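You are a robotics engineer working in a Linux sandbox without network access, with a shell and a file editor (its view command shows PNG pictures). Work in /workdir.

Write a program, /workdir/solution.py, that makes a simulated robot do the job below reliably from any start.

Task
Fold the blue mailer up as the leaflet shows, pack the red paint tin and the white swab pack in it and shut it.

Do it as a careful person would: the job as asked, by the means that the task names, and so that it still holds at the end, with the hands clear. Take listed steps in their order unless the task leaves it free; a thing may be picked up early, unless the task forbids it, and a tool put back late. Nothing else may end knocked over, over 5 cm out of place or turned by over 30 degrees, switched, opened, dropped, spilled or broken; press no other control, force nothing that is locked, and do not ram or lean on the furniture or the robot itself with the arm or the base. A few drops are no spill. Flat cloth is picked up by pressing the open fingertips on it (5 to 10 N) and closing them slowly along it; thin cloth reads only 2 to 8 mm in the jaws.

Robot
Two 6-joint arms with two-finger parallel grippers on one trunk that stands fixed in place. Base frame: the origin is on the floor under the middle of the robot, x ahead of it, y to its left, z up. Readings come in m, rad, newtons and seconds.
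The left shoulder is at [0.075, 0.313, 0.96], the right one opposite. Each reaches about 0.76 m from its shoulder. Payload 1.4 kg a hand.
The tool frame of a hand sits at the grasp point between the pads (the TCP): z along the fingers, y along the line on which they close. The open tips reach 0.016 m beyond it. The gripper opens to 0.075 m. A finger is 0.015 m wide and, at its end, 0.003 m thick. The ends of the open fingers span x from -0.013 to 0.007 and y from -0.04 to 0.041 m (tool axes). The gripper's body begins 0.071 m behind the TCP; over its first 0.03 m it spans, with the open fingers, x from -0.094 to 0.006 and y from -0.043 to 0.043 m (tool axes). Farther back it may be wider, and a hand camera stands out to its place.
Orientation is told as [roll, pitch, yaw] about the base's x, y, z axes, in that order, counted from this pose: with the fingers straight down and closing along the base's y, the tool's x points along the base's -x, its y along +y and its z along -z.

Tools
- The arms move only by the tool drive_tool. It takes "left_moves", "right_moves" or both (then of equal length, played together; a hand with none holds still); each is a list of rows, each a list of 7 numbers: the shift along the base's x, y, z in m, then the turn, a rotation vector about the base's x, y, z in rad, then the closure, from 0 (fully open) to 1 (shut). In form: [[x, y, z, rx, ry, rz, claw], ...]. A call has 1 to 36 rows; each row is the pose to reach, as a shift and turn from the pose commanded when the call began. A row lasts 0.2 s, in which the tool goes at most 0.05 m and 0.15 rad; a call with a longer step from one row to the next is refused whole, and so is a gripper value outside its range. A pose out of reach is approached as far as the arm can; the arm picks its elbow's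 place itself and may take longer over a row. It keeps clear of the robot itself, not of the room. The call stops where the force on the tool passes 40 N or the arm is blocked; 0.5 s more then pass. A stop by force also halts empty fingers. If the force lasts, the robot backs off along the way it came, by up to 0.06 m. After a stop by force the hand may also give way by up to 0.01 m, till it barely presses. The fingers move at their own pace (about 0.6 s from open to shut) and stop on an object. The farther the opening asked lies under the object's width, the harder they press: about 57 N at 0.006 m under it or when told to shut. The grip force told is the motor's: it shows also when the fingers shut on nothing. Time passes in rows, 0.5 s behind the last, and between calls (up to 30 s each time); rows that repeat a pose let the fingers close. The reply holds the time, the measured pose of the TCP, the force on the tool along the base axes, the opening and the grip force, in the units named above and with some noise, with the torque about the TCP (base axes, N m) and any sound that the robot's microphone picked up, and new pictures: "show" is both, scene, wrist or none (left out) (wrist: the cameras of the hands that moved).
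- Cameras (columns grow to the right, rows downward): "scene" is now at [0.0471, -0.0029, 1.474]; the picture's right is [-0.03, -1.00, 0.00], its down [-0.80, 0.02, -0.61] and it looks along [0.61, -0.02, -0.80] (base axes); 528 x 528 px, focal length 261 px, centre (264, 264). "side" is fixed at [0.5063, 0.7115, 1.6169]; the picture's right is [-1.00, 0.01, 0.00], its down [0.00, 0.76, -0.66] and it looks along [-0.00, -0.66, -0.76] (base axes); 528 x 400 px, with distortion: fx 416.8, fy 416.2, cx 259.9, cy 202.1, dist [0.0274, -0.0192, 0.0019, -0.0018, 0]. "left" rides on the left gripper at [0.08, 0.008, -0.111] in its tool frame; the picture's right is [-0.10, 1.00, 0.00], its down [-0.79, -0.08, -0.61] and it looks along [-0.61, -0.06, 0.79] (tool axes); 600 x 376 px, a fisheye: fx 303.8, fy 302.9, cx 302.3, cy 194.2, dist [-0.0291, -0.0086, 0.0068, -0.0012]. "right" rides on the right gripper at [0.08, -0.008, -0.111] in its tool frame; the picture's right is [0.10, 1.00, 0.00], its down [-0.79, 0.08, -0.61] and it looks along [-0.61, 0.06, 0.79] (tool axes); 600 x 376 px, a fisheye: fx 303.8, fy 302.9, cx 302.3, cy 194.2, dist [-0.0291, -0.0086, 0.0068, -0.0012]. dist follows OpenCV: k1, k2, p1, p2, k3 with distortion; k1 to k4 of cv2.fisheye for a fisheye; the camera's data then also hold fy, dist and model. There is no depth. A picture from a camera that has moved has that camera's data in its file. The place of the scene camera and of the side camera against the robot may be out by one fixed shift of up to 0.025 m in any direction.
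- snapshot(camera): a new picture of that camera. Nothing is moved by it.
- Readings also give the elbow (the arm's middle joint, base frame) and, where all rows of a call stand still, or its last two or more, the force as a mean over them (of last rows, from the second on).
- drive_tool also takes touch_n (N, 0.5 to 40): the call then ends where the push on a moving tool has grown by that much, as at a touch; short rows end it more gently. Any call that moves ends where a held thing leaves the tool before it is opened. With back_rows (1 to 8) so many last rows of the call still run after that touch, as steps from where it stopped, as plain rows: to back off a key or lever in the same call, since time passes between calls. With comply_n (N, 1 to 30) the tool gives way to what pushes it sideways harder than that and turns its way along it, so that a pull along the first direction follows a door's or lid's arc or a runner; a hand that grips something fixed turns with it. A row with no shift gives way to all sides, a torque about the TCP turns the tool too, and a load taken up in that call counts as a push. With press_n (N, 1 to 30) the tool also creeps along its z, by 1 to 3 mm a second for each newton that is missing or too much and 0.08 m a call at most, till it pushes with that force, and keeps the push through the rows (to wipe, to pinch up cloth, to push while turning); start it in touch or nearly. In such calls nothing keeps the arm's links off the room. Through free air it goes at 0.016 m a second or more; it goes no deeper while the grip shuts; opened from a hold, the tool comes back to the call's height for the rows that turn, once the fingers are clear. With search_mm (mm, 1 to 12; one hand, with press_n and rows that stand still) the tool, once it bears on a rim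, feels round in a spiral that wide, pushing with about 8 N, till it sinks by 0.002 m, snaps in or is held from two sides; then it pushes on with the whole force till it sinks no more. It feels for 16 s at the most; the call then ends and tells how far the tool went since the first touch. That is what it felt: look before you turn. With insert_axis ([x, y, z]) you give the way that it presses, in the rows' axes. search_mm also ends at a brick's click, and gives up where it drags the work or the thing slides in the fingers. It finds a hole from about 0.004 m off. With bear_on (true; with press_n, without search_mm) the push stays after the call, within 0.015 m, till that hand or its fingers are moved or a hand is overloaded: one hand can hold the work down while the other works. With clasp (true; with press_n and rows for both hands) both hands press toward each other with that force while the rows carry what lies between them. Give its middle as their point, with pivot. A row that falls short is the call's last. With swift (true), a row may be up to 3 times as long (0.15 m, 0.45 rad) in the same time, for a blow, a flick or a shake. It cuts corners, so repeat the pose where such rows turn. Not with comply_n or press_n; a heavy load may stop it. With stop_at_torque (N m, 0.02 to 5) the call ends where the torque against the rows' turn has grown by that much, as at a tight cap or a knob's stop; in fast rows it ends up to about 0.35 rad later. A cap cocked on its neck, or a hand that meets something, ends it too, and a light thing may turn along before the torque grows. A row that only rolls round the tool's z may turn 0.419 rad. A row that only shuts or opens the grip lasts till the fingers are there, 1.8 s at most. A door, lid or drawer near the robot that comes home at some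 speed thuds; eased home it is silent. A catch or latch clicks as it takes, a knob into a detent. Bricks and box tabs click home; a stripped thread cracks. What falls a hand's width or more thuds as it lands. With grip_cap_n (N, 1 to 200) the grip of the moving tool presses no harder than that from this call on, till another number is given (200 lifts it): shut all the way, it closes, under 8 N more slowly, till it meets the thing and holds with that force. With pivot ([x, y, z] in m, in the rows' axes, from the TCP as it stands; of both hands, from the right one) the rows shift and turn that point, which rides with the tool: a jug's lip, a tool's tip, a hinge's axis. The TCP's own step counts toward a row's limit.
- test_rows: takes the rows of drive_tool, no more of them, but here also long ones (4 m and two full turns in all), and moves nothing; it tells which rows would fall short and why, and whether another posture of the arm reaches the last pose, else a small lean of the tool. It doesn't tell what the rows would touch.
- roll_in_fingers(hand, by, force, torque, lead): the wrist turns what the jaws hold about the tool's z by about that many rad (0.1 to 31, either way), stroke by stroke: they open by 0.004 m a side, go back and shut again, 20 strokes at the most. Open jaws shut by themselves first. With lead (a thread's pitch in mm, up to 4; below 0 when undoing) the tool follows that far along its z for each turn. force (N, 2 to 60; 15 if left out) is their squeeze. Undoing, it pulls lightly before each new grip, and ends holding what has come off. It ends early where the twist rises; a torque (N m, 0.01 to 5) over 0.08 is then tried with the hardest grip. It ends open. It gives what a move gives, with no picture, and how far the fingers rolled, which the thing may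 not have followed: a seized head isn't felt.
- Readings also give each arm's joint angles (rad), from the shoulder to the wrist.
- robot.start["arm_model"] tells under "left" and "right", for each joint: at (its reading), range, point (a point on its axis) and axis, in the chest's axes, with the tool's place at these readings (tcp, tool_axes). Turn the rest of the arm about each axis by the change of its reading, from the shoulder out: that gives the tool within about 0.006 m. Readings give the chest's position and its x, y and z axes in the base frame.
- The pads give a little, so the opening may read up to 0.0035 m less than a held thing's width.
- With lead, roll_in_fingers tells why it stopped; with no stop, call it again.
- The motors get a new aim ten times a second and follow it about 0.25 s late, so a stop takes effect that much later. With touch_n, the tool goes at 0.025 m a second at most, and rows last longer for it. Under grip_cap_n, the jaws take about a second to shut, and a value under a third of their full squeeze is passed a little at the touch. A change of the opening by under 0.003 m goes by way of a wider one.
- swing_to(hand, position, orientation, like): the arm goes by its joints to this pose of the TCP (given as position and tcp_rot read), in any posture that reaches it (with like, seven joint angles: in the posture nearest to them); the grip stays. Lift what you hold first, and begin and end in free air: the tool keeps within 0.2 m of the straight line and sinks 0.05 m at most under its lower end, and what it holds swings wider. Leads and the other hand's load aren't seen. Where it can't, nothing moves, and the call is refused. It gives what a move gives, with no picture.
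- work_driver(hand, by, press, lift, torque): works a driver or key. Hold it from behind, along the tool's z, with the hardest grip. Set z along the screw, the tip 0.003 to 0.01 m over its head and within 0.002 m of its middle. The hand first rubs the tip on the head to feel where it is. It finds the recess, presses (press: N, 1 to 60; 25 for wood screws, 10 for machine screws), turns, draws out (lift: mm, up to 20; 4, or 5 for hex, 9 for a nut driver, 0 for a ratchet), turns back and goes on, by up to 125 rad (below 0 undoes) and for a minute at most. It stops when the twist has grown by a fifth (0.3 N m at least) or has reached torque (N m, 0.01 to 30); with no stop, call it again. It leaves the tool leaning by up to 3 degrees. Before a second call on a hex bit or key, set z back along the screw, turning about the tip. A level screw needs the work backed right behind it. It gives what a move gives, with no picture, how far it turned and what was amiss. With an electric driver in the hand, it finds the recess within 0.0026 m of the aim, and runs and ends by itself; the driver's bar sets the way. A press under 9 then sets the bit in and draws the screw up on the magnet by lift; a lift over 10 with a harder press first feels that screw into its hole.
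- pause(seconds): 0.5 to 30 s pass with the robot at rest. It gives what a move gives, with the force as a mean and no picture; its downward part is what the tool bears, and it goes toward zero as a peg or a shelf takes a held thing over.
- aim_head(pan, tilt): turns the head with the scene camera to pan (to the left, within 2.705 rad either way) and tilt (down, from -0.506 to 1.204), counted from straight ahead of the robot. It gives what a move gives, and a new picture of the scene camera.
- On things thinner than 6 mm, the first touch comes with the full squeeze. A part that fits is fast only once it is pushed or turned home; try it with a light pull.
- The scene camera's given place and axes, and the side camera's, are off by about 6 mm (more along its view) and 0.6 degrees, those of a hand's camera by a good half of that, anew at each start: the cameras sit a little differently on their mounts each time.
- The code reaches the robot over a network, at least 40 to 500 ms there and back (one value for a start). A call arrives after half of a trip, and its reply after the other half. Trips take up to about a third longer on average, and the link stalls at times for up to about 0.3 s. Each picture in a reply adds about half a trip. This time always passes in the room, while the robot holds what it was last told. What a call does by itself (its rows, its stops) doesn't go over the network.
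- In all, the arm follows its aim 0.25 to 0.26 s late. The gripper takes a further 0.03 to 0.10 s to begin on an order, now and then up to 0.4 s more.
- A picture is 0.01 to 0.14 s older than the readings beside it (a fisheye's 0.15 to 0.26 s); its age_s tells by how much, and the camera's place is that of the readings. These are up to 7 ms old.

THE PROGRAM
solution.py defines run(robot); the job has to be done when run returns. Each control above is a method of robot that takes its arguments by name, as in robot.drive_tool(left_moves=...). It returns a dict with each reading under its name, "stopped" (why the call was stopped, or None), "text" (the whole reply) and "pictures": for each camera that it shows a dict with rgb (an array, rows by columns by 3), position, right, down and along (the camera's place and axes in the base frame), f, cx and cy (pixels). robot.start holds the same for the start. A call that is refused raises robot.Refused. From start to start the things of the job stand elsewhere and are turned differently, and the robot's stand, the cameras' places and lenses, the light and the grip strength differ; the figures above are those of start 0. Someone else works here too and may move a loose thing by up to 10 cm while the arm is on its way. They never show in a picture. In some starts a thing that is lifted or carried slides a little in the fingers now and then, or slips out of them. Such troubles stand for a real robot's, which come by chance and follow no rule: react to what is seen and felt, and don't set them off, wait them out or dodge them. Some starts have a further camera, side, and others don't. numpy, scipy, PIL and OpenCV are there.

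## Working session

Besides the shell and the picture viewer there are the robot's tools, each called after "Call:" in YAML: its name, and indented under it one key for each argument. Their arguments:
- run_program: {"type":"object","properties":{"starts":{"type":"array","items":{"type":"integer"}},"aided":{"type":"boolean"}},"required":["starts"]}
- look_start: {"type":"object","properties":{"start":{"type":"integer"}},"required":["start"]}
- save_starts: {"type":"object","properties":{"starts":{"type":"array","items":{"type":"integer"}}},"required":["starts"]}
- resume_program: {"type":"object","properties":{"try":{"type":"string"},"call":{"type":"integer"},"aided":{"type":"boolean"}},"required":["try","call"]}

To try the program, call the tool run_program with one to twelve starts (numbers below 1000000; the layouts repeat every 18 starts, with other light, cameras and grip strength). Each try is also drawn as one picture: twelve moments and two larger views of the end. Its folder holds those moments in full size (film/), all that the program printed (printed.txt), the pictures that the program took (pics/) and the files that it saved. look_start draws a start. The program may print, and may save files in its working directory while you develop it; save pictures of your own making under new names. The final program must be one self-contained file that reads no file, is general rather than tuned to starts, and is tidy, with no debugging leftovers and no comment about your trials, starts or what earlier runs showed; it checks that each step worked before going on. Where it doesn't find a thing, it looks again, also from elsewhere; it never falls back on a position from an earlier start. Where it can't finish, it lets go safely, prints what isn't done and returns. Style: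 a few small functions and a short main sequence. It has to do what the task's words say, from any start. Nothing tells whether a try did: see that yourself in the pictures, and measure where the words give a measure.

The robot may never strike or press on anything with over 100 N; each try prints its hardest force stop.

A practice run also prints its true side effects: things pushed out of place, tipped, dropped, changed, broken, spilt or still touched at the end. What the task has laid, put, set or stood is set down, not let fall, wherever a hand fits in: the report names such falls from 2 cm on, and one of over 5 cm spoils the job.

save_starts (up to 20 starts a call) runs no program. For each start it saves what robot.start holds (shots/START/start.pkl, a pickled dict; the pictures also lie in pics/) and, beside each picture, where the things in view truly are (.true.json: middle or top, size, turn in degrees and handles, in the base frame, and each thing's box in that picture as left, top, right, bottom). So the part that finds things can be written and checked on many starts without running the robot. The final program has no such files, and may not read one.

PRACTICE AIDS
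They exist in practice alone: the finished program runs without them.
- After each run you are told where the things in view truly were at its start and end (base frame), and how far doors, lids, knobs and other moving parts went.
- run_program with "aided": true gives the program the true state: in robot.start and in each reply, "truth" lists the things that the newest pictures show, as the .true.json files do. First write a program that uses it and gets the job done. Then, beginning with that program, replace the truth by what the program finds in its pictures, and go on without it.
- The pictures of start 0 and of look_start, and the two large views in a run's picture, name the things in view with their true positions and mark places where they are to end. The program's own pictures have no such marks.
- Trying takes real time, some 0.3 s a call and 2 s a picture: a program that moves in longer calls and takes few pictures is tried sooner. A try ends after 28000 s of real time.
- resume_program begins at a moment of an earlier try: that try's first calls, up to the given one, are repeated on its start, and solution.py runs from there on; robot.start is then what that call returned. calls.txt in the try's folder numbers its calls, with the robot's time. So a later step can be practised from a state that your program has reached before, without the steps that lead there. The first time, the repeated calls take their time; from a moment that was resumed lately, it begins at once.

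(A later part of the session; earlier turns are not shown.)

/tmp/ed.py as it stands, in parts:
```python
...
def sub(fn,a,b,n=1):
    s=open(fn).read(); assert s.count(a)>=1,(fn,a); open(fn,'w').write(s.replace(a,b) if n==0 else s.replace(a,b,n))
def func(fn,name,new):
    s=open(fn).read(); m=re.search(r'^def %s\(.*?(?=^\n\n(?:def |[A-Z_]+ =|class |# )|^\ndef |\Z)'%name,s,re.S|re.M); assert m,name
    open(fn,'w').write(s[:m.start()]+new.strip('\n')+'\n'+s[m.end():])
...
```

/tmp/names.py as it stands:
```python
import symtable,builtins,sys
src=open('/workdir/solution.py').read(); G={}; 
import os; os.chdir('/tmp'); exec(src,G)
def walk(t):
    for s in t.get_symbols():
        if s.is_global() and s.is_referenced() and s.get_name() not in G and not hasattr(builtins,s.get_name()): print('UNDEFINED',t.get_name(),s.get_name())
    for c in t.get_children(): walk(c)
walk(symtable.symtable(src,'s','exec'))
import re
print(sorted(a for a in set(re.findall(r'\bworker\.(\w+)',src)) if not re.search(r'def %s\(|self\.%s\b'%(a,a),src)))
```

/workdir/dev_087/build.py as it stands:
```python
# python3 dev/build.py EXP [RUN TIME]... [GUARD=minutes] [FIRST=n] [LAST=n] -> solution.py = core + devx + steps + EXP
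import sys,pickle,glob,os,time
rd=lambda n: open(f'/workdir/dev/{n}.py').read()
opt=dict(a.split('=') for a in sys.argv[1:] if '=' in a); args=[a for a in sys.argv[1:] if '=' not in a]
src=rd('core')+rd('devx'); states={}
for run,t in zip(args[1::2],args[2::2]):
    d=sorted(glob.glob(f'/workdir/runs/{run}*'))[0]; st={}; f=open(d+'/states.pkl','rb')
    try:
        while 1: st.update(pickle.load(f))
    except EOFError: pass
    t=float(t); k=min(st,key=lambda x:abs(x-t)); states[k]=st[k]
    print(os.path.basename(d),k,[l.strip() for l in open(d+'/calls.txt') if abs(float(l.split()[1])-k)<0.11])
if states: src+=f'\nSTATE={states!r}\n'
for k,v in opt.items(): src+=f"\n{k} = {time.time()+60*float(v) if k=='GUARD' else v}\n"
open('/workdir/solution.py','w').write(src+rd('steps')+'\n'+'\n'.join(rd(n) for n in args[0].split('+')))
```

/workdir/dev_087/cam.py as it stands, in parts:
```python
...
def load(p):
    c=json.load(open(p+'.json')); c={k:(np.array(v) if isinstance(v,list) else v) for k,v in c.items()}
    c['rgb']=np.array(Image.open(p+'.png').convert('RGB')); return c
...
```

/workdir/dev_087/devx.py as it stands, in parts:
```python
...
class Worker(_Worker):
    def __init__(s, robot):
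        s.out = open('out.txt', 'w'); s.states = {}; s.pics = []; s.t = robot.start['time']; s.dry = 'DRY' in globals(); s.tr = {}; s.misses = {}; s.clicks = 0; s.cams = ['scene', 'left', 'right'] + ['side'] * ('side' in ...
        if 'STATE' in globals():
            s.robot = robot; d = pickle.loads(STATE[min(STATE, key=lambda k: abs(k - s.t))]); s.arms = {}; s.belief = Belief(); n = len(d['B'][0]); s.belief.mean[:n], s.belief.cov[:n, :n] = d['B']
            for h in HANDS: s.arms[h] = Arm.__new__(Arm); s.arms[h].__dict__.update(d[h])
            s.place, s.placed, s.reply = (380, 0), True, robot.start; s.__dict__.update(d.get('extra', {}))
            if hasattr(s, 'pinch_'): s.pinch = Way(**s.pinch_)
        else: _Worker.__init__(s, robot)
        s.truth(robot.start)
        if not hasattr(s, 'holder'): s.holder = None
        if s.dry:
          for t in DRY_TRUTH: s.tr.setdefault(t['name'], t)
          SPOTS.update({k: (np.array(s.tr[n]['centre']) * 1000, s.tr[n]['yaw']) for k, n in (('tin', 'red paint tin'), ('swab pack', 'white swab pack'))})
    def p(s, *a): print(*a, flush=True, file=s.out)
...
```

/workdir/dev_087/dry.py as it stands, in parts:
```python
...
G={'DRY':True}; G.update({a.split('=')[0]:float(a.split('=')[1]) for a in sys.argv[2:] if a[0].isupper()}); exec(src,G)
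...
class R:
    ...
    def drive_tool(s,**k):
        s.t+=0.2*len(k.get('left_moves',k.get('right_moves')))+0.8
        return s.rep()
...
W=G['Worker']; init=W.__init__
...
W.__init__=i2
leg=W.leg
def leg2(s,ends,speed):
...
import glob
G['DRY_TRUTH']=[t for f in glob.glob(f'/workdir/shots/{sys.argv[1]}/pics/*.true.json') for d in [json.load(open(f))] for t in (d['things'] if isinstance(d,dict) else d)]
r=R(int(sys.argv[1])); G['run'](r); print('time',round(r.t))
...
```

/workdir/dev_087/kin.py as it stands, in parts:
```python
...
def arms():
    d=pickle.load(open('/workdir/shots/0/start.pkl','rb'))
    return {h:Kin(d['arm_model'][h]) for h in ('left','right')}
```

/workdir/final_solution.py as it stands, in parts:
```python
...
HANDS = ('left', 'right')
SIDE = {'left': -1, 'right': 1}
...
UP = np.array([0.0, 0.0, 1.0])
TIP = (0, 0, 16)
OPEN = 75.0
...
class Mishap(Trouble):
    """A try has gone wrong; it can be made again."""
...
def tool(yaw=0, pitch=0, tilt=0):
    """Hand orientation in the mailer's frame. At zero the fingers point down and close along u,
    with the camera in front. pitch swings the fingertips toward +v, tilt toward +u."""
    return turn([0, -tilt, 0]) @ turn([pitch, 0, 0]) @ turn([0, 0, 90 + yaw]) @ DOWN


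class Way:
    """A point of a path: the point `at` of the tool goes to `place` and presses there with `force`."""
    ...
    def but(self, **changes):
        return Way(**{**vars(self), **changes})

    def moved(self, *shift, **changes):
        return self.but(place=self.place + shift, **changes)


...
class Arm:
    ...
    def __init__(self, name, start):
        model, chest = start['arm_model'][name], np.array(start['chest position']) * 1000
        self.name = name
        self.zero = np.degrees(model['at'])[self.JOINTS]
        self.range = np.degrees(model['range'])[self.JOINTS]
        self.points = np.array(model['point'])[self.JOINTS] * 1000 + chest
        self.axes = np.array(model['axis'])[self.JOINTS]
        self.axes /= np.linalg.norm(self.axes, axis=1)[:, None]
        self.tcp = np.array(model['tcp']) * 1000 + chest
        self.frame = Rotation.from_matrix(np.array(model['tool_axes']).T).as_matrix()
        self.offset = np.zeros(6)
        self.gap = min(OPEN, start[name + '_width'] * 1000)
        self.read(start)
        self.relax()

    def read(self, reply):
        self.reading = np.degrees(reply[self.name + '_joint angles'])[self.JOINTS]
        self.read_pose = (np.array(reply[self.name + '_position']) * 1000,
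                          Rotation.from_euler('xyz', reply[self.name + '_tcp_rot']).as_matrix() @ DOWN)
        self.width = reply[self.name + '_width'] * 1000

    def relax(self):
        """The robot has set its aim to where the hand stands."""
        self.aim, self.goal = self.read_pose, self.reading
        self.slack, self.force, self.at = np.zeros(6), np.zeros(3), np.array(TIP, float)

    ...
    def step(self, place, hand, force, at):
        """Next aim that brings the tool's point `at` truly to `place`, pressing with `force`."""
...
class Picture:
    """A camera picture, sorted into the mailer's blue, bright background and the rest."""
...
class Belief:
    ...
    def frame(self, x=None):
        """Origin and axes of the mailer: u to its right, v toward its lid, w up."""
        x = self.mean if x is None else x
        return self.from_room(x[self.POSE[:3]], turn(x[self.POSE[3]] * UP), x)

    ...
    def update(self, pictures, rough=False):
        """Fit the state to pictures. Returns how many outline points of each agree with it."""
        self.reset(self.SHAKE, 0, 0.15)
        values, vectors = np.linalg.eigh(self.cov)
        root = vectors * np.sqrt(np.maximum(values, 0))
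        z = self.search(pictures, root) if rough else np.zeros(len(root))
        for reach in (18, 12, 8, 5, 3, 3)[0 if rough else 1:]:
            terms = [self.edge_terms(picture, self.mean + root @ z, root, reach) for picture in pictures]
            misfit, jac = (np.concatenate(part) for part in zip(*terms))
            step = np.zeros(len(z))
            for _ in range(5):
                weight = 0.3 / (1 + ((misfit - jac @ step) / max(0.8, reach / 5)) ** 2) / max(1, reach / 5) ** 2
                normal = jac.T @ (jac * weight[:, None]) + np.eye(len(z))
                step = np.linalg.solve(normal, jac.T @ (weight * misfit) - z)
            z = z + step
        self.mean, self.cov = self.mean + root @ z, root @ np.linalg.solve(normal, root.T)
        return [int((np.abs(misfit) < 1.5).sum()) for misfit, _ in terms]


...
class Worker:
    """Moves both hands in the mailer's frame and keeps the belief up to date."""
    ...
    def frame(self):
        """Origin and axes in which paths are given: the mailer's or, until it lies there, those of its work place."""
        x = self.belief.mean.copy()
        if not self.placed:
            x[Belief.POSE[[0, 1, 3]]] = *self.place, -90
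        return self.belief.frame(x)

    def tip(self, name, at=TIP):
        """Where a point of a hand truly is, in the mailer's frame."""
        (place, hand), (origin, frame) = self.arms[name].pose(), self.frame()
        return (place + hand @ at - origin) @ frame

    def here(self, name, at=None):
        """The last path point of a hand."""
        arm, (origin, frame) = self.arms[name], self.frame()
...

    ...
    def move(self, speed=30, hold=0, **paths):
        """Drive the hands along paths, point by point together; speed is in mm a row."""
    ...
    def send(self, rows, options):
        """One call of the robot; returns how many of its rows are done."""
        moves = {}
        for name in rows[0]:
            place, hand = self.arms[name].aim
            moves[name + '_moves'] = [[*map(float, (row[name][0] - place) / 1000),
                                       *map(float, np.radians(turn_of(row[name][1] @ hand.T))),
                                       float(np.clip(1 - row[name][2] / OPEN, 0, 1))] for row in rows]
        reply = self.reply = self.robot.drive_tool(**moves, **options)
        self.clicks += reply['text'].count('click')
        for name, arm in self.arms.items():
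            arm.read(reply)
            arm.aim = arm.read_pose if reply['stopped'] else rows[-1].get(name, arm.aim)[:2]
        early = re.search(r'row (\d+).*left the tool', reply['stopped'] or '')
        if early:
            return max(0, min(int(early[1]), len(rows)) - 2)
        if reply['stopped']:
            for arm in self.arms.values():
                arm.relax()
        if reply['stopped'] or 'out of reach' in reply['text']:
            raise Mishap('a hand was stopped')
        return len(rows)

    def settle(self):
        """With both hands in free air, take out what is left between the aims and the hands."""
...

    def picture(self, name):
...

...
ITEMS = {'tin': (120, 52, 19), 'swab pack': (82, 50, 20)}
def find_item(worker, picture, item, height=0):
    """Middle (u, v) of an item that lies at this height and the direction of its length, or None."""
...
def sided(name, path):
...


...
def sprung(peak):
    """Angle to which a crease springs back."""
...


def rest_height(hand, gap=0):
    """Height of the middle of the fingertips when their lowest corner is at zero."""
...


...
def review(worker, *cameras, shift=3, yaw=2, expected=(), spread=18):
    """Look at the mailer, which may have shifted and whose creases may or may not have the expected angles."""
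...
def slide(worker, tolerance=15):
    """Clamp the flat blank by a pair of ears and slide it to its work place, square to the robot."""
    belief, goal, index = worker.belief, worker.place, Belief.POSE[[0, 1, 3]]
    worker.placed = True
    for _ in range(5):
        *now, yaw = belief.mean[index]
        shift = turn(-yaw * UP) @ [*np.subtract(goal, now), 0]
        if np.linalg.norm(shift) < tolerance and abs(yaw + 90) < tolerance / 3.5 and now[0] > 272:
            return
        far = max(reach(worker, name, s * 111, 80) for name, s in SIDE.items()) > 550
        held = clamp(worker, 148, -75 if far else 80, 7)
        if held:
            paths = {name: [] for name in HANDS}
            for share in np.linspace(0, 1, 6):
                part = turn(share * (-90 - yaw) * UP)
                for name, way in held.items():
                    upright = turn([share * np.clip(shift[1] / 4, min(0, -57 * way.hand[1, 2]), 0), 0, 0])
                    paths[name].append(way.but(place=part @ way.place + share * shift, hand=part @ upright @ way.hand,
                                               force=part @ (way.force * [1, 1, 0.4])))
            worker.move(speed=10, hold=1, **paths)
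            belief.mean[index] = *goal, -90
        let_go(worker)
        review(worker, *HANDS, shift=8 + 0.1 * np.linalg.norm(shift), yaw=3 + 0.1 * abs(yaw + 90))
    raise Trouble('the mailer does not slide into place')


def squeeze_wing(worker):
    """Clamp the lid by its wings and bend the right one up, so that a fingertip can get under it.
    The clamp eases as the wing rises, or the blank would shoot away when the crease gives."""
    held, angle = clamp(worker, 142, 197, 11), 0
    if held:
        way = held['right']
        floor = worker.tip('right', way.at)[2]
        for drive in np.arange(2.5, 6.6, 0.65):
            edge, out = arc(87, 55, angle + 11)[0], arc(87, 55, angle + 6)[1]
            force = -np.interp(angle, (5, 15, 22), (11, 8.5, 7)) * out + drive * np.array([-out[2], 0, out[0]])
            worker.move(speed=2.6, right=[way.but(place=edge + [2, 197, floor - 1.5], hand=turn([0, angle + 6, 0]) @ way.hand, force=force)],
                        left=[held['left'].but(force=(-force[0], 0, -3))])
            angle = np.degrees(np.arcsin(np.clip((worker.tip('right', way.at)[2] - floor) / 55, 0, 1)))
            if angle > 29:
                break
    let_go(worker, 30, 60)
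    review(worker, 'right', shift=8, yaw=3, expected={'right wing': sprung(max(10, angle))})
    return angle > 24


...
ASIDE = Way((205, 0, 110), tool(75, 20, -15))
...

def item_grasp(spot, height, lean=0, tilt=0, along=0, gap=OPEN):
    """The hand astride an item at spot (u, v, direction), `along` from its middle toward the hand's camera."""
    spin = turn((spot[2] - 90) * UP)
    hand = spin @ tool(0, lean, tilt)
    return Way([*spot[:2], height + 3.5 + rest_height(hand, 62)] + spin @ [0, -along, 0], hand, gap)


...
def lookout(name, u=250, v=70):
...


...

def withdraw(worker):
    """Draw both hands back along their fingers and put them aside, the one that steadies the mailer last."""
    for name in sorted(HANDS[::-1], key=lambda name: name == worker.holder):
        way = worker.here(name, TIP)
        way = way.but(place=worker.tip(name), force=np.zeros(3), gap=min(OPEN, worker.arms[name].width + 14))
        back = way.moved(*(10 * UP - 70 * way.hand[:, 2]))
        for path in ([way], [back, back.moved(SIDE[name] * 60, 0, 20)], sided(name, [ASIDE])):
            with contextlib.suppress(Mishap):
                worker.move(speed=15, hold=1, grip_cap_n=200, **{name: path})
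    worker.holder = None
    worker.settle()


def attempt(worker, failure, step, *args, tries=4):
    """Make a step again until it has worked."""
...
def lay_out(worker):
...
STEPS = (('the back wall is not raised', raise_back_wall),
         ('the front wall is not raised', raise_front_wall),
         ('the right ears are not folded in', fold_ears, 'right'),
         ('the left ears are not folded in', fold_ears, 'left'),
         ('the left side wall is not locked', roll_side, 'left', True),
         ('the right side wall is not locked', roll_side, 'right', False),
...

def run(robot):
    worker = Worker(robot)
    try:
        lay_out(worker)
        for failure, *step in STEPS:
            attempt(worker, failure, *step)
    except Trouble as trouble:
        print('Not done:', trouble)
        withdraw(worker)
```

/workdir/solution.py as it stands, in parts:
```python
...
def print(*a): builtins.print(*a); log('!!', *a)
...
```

View /workdir/pics/a.png

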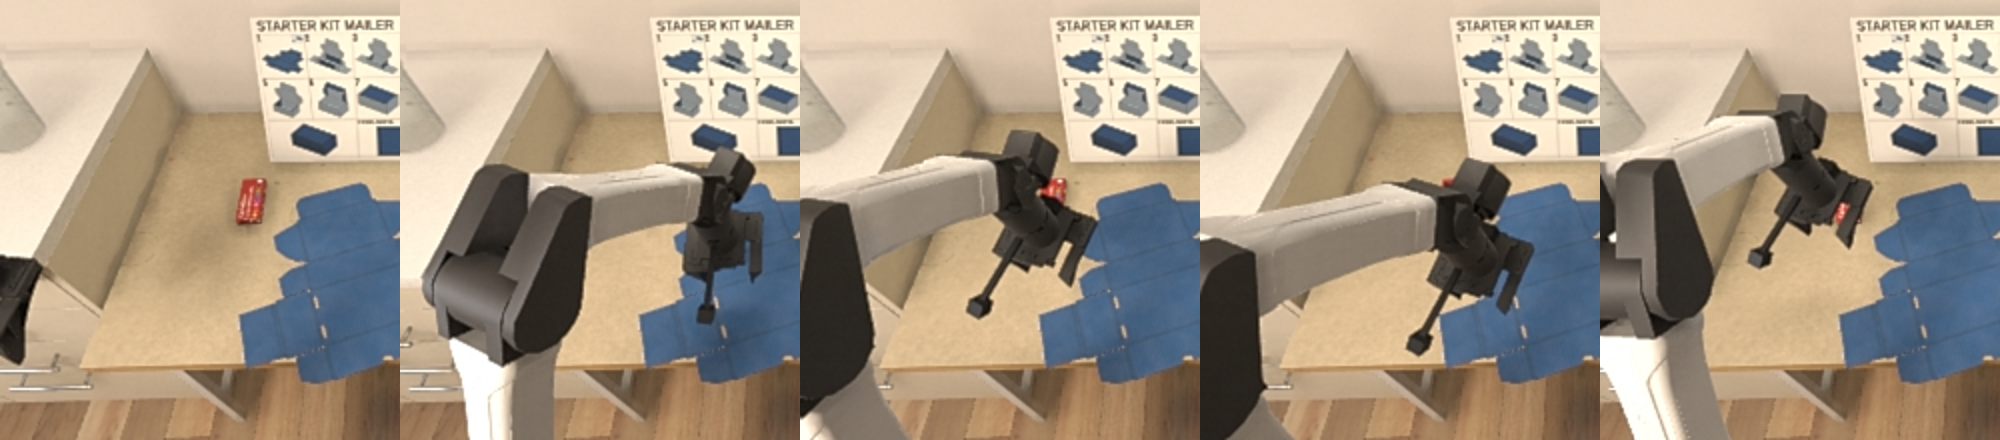

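```bash
cd /workdir; cat > /tmp/e3.py <<'E'
exec(open('/tmp/ed.py').read())
sub(C,"""        self.read(start)
        self.relax()
""","""        self.read(start)
        self.relax()
        self.home = self.read_pose
""")
sub(C,"""        reply = self.reply = self.robot.drive_tool(**moves, **options)
""","""        try:
            reply = self.reply = self.robot.drive_tool(**moves, **options)
        except self.robot.Refused:
            for arm in self.arms.values():
                arm.goal = arm.reading
            raise Mishap('a move was refused') from None
""")
sub(S,"""    for _ in range(5):
        *now, yaw = belief.mean[index]""","""    for slides in range(6):
        *now, yaw = belief.mean[index]""")
sub(S,"and now[0] > 272:","and (now[0] > 272 or slides > 1):")
sub(S,"""    review(worker, 'right', shift=8, yaw=3, expected={'right wing': sprung(max(10, angle))})
    return angle > 24
""","""    review(worker, 'right', shift=8, yaw=3, expected={'right wing': sprung(max(10, angle))})
""")
func(S,'locate','''def look_past_arm(worker, item, name):
    """Look for an item with the arm back where it started, so that it hides none of the desk."""
    (origin, frame), (place, hand) = worker.frame(), worker.arms[name].home
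    high = sided(name, [Way((270, 10, 215), tool(20, 10, 0), OPEN)])
    worker.move(**{name: high + [Way((place - origin) @ frame, frame.T @ hand, OPEN, at=(0, 0, 0))]}, hold=1)
    spot = find_item(worker, worker.picture('scene'), item)
    worker.move(**{name: high + lookout(name)}, hold=1)
    return spot


def locate(worker, item, name):
    """Where an item lies on the desk; if the head camera does not show it, look again from elsewhere."""
    for view in (None, (250, 70), (190, 20), (300, 150)):
        if view:
            worker.move(**{name: lookout(name, *view)}, hold=1)
        for camera in ('scene', *[name] * bool(view)):
            spot = find_item(worker, worker.picture(camera), item)
            if spot:
                return spot
    return look_past_arm(worker, item, name)
''')
func(M,'withdraw','''def unload(worker, name):
    """If an item is still in the fingers, lower it onto the desk beside the mailer."""
    if worker.arms[name].gap < 1 and worker.arms[name].width > 40:
        way = worker.here(name, TIP).but(force=np.zeros(3))
        low = way.but(place=(SIDE[name] * 280, 40, 2 + rest_height(way.hand, 62)))
        worker.move(speed=(15, 20, 15, 5), hold=1, **{name: [
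            way.but(place=[*way.place[:2], 130]), low.moved(0, 0, 120), low.moved(0, 0, 15), low]})


def withdraw(worker):
    """Draw both hands back along their fingers and put them aside, the one that steadies the mailer last."""
    for name in sorted(HANDS[::-1], key=lambda name: name == worker.holder):
        with contextlib.suppress(Mishap):
            unload(worker, name)
        way = worker.here(name, TIP)
        way = way.but(place=worker.tip(name), force=np.zeros(3), gap=min(OPEN, worker.arms[name].width + 14))
        back = way.moved(*(10 * UP - 70 * way.hand[:, 2]))
        for path in ([way], [back, back.moved(SIDE[name] * 60, 0, 20)], sided(name, [ASIDE])):
            with contextlib.suppress(Mishap):
                worker.move(speed=15, hold=1, grip_cap_n=200, **{name: path})
    worker.holder = None
    worker.settle()
''')
s=open(M).read(); s=s[:s.index('def run(robot)')]+'''def run(robot):
    worker, due = Worker(robot), list(STEPS)
    try:
        lay_out(worker)
        while due:
            attempt(worker, *due[0])
            due.pop(0)
    except Trouble as trouble:
        withdraw(worker)
        print('Stopped:', trouble)
        print('Not done:', '; '.join(step[0] for step in due))
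'''; open(M,'w').write(s)
E
python3 /tmp/e3.py; python3 dev/build.py main
cat > /tmp/t5.py <<'E'
import sys; sys.argv=['x',sys.argv[1],'q']
src=open('/workdir/dev/dry.py').read(); exec(src[:src.index('leg=W.leg')])
import re
full=open('/workdir/dev/dry.py').read()
G['DRY_TRUTH']=json.load(open(f'/workdir/shots/{sys.argv[1]}/pics/000_scene.true.json')); G['DRY_TRUTH']=G['DRY_TRUTH']['things'] if isinstance(G['DRY_TRUTH'],dict) else G['DRY_TRUTH']
for nm in ('red paint tin','white swab pack'): G['DRY_TRUTH'].append(dict(name=nm,centre=[.5,.3,.75],yaw=0))
r=R(sys.argv[1]); w=W(r); x,y=w.belief.mean[G['Belief'].POSE[:2]]; w.place=np.clip(350,x-70,x),np.clip(y,-115,0)
for name,item in zip(G['HANDS'],G['ITEMS']):
    w.move(**{name:G['lookout'](name,300,150)}); G['look_past_arm'](w,item,name)
    w.move(**{name:[G['item_grasp']((0,2,90+90*G['SIDE'][name]),60,22,gap=0)]}); w.arms[name].width=52; G['unload'](w,name)
G['withdraw'](w)
L=open('out.txt').read().split('\n'); print(sys.argv[1],[l for l in L if 'MISS' in l], L[1][:60])
E
for s in 2 5 9 14 16; do python3 /tmp/t5.py $s 2>&1 | tail -2; done; timeout 200 python3 dev/dry.py 9 q 2>&1 | tail -2
python3 dev/final.py; python3 /tmp/names.py; awk 'length>125 {print FILENAME": "FNR": "$0}' solution.py; grep -n -i 'trial\|start [0-9]\|debug\|open(' solution.py
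cat > /tmp/f2.py <<'E'
import pickle,json
exec(open('/workdir/final_solution.py').read())
out=[]
for n in range(18):
    class R: start=pickle.load(open(f'/workdir/shots/{n}/start.pkl','rb'))
    w=Worker(R); out.append(''.join('+' if find_item(w,Picture('scene',R.start['pictures']['scene']),it) else '-' for it in ITEMS))
print(out)
E
python3 /tmp/f2.py
```

```text
2 [] t=7.2/0 L -482,-115,267 e 0,0,0 F 0,0,0 w75.0
5 ['t=45.8/0 R 367,40,99 e 0,0,0 F 0,0,0 w17.0 MISS 5'] t=6.8/0 L -501,-51,248 e 0,0,0 F 0,0,0 w75.0
9 [] t=5.4/0 L -181,-8,264 e 0,0,0 F 0,0,0 w75.0
14 [] t=7.2/0 L -476,-113,274 e 0,0,0 F 0,0,0 w75.0
16 ['t=42.6/0 R 367,40,99 e 0,0,0 F 0,0,0 w17.0 MISS 6'] t=6.4/0 L -497,-16,214 e 0,0,0 F 0,0,0 w75.0
time 553
UNDEFINED top panel
UNDEFINED top outline
[]
solution.py: 673:         misfit = np.abs(np.log((2 * np.sort(sides)[::-1] + 2) / ([length, width] + thickness * np.abs(eye[:2] / eye[2])))).sum()
solution.py: 817:             worker.move(speed=2.6, right=[way.but(place=edge + [2, 197, floor - 1.5], hand=turn([0, angle + 6, 0]) @ way.hand, force=force)],
solution.py: 906:         path.append(against(f'right {wall} ear', 132, sign * height, {wall: slope, f'right {wall} ear': angle}, tool(yaw, pitch, tilt), 2))
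solution.py: 1066:     work(worker, name, [die(68, 32, 34, 0, (2, 0, -1)), die(73, 28, 29, 0, (1, 0, 0)), seat(71, 28), seat(68, 28, 3)], speed=6)
solution.py: 1107:     go(worker, 'right', [path[0].moved(0, 0, 45), *path, path[-1].but(force=(0, 0, -3)), path[-1].moved(40, 0, 45)], speed=(30, 15, 10), hold=1)
solution.py: 1152:     worker.move(speed=(30, 15, 12), **{other: sided(name, topple_path()), name: sided(name, [Way((215, -40, 190), tool(70, 20, -25), OPEN)])})
solution.py: 1290:     work(worker, name, [grasp_tuck(slope, -angle * 0.29, angle) for angle in np.linspace(tuck + 15, peak, 7)], speed=10, hold=1)
solution.py: 1298:     go(worker, name, [grasp_tuck(90, lid, 72 - lid, drag=drag) for lid, drag in ((36, 4), (26, 4), (16, 4), (16, 0))], speed=10, hold=1)
solution.py: 1374:     worker.move(speed=(5, 5, 15, 30), right=[home.moved(0, 0, w) for w in (0, 20, 140)] + [OVERLOOK.moved(0, 0, 80), OVERLOOK])
solution.py: 1515:             way.moved(*(high + 12) * UP), way.moved(*away + (high + 12) * UP), way.moved(*away + high * UP, force=(0, 0, -10)),
solution.py: 1526:     worker.move(speed=(12, 25), **{name: [here.moved(0, 0, 25), here.but(place=[*here.place[:2], max(110, here.place[2] + 25)])]})
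['++', '++', '++', '++', '++', '++', '++', '+-', '++', '++', '++', '++', '-+', '++', '++', '++', '++', '++']
```

```bash
cd /workdir && wc -l solution.py && cmp solution.py final_solution.py; python3 -c "import ast;ast.parse(open('solution.py').read())"; awk 'length>125{print FILENAME": "FNR": "length}' solution.py; cat dev/final.py | head -80
```

```text
1780 solution.py
solution.py: 673: 128
solution.py: 817: 141
solution.py: 906: 139
solution.py: 1066: 127
solution.py: 1107: 144
solution.py: 1152: 142
solution.py: 1290: 128
solution.py: 1298: 136
solution.py: 1374: 127
solution.py: 1515: 127
solution.py: 1526: 130
# python3 dev/final.py [log] -> solution.py (tidy; with `log`, a logging wrapper is appended)
import re,sys
rd=lambda n: open(f'/workdir/dev/{n}.py').read()
src=rd('core')+rd('steps')+'\n'+rd('main')
src=src.replace("        if not FIRST: lay_out(worker)\n","        lay_out(worker)\n").replace("STEPS[max(0, FIRST - 1):LAST]","STEPS")
src=src.replace("    if not worker.dry: raise","    raise")
src=re.sub(r"    def note_(miss|fit)\(.*\n        pass\n\n","",src)
src=''.join(l for l in src.splitlines(True) if not re.match(r"\s*(worker\.p\(|worker\.snap\(|if worker\.dry|self\.note_|key = tuple\(np\.round)",l))
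while 'hint(' in src:
    i=src.index('hint('); depth=0; first=None
    for j in range(i+4,len(src)):
        depth+=(src[j] in '([{')-(src[j] in ')]}')
        if src[j]==',' and depth==1 and first is None: first=j
        if depth==0: break
    src=src[:i]+src[i+5:first]+src[j+1:]
src=src.replace("aim, miss = arm.step(origin","aim = arm.step(origin").replace("\n                                     frame @ force, start.at)","\n                               frame @ force, start.at)")
src=src.replace("q, miss = self.inverse(place - hand @ at, hand, self.bent(self.goal) + self.offset)","q, _ = self.inverse(place - hand @ at, hand, self.bent(self.goal) + self.offset)").replace("- 0.5))[:2], miss","- 0.5))[:2]")
src=src.replace("    for part in (path[:3], path[3:5], path[5:8]):\n        work(worker, name, part, speed=10)\n","    for part in (path[:3], path[3:5], path[5:8]):\n        work(worker, name, part, speed=10)\n")
src='"""Fold the blue mailer, pack the paint tin and the swab pack in it and shut it. Units: mm, degrees, N."""\n'+src
open('/workdir/final_solution.py','w').write(src)
open('/workdir/solution.py','w').write(src+(rd('wrap') if 'log' in sys.argv else ''))
```

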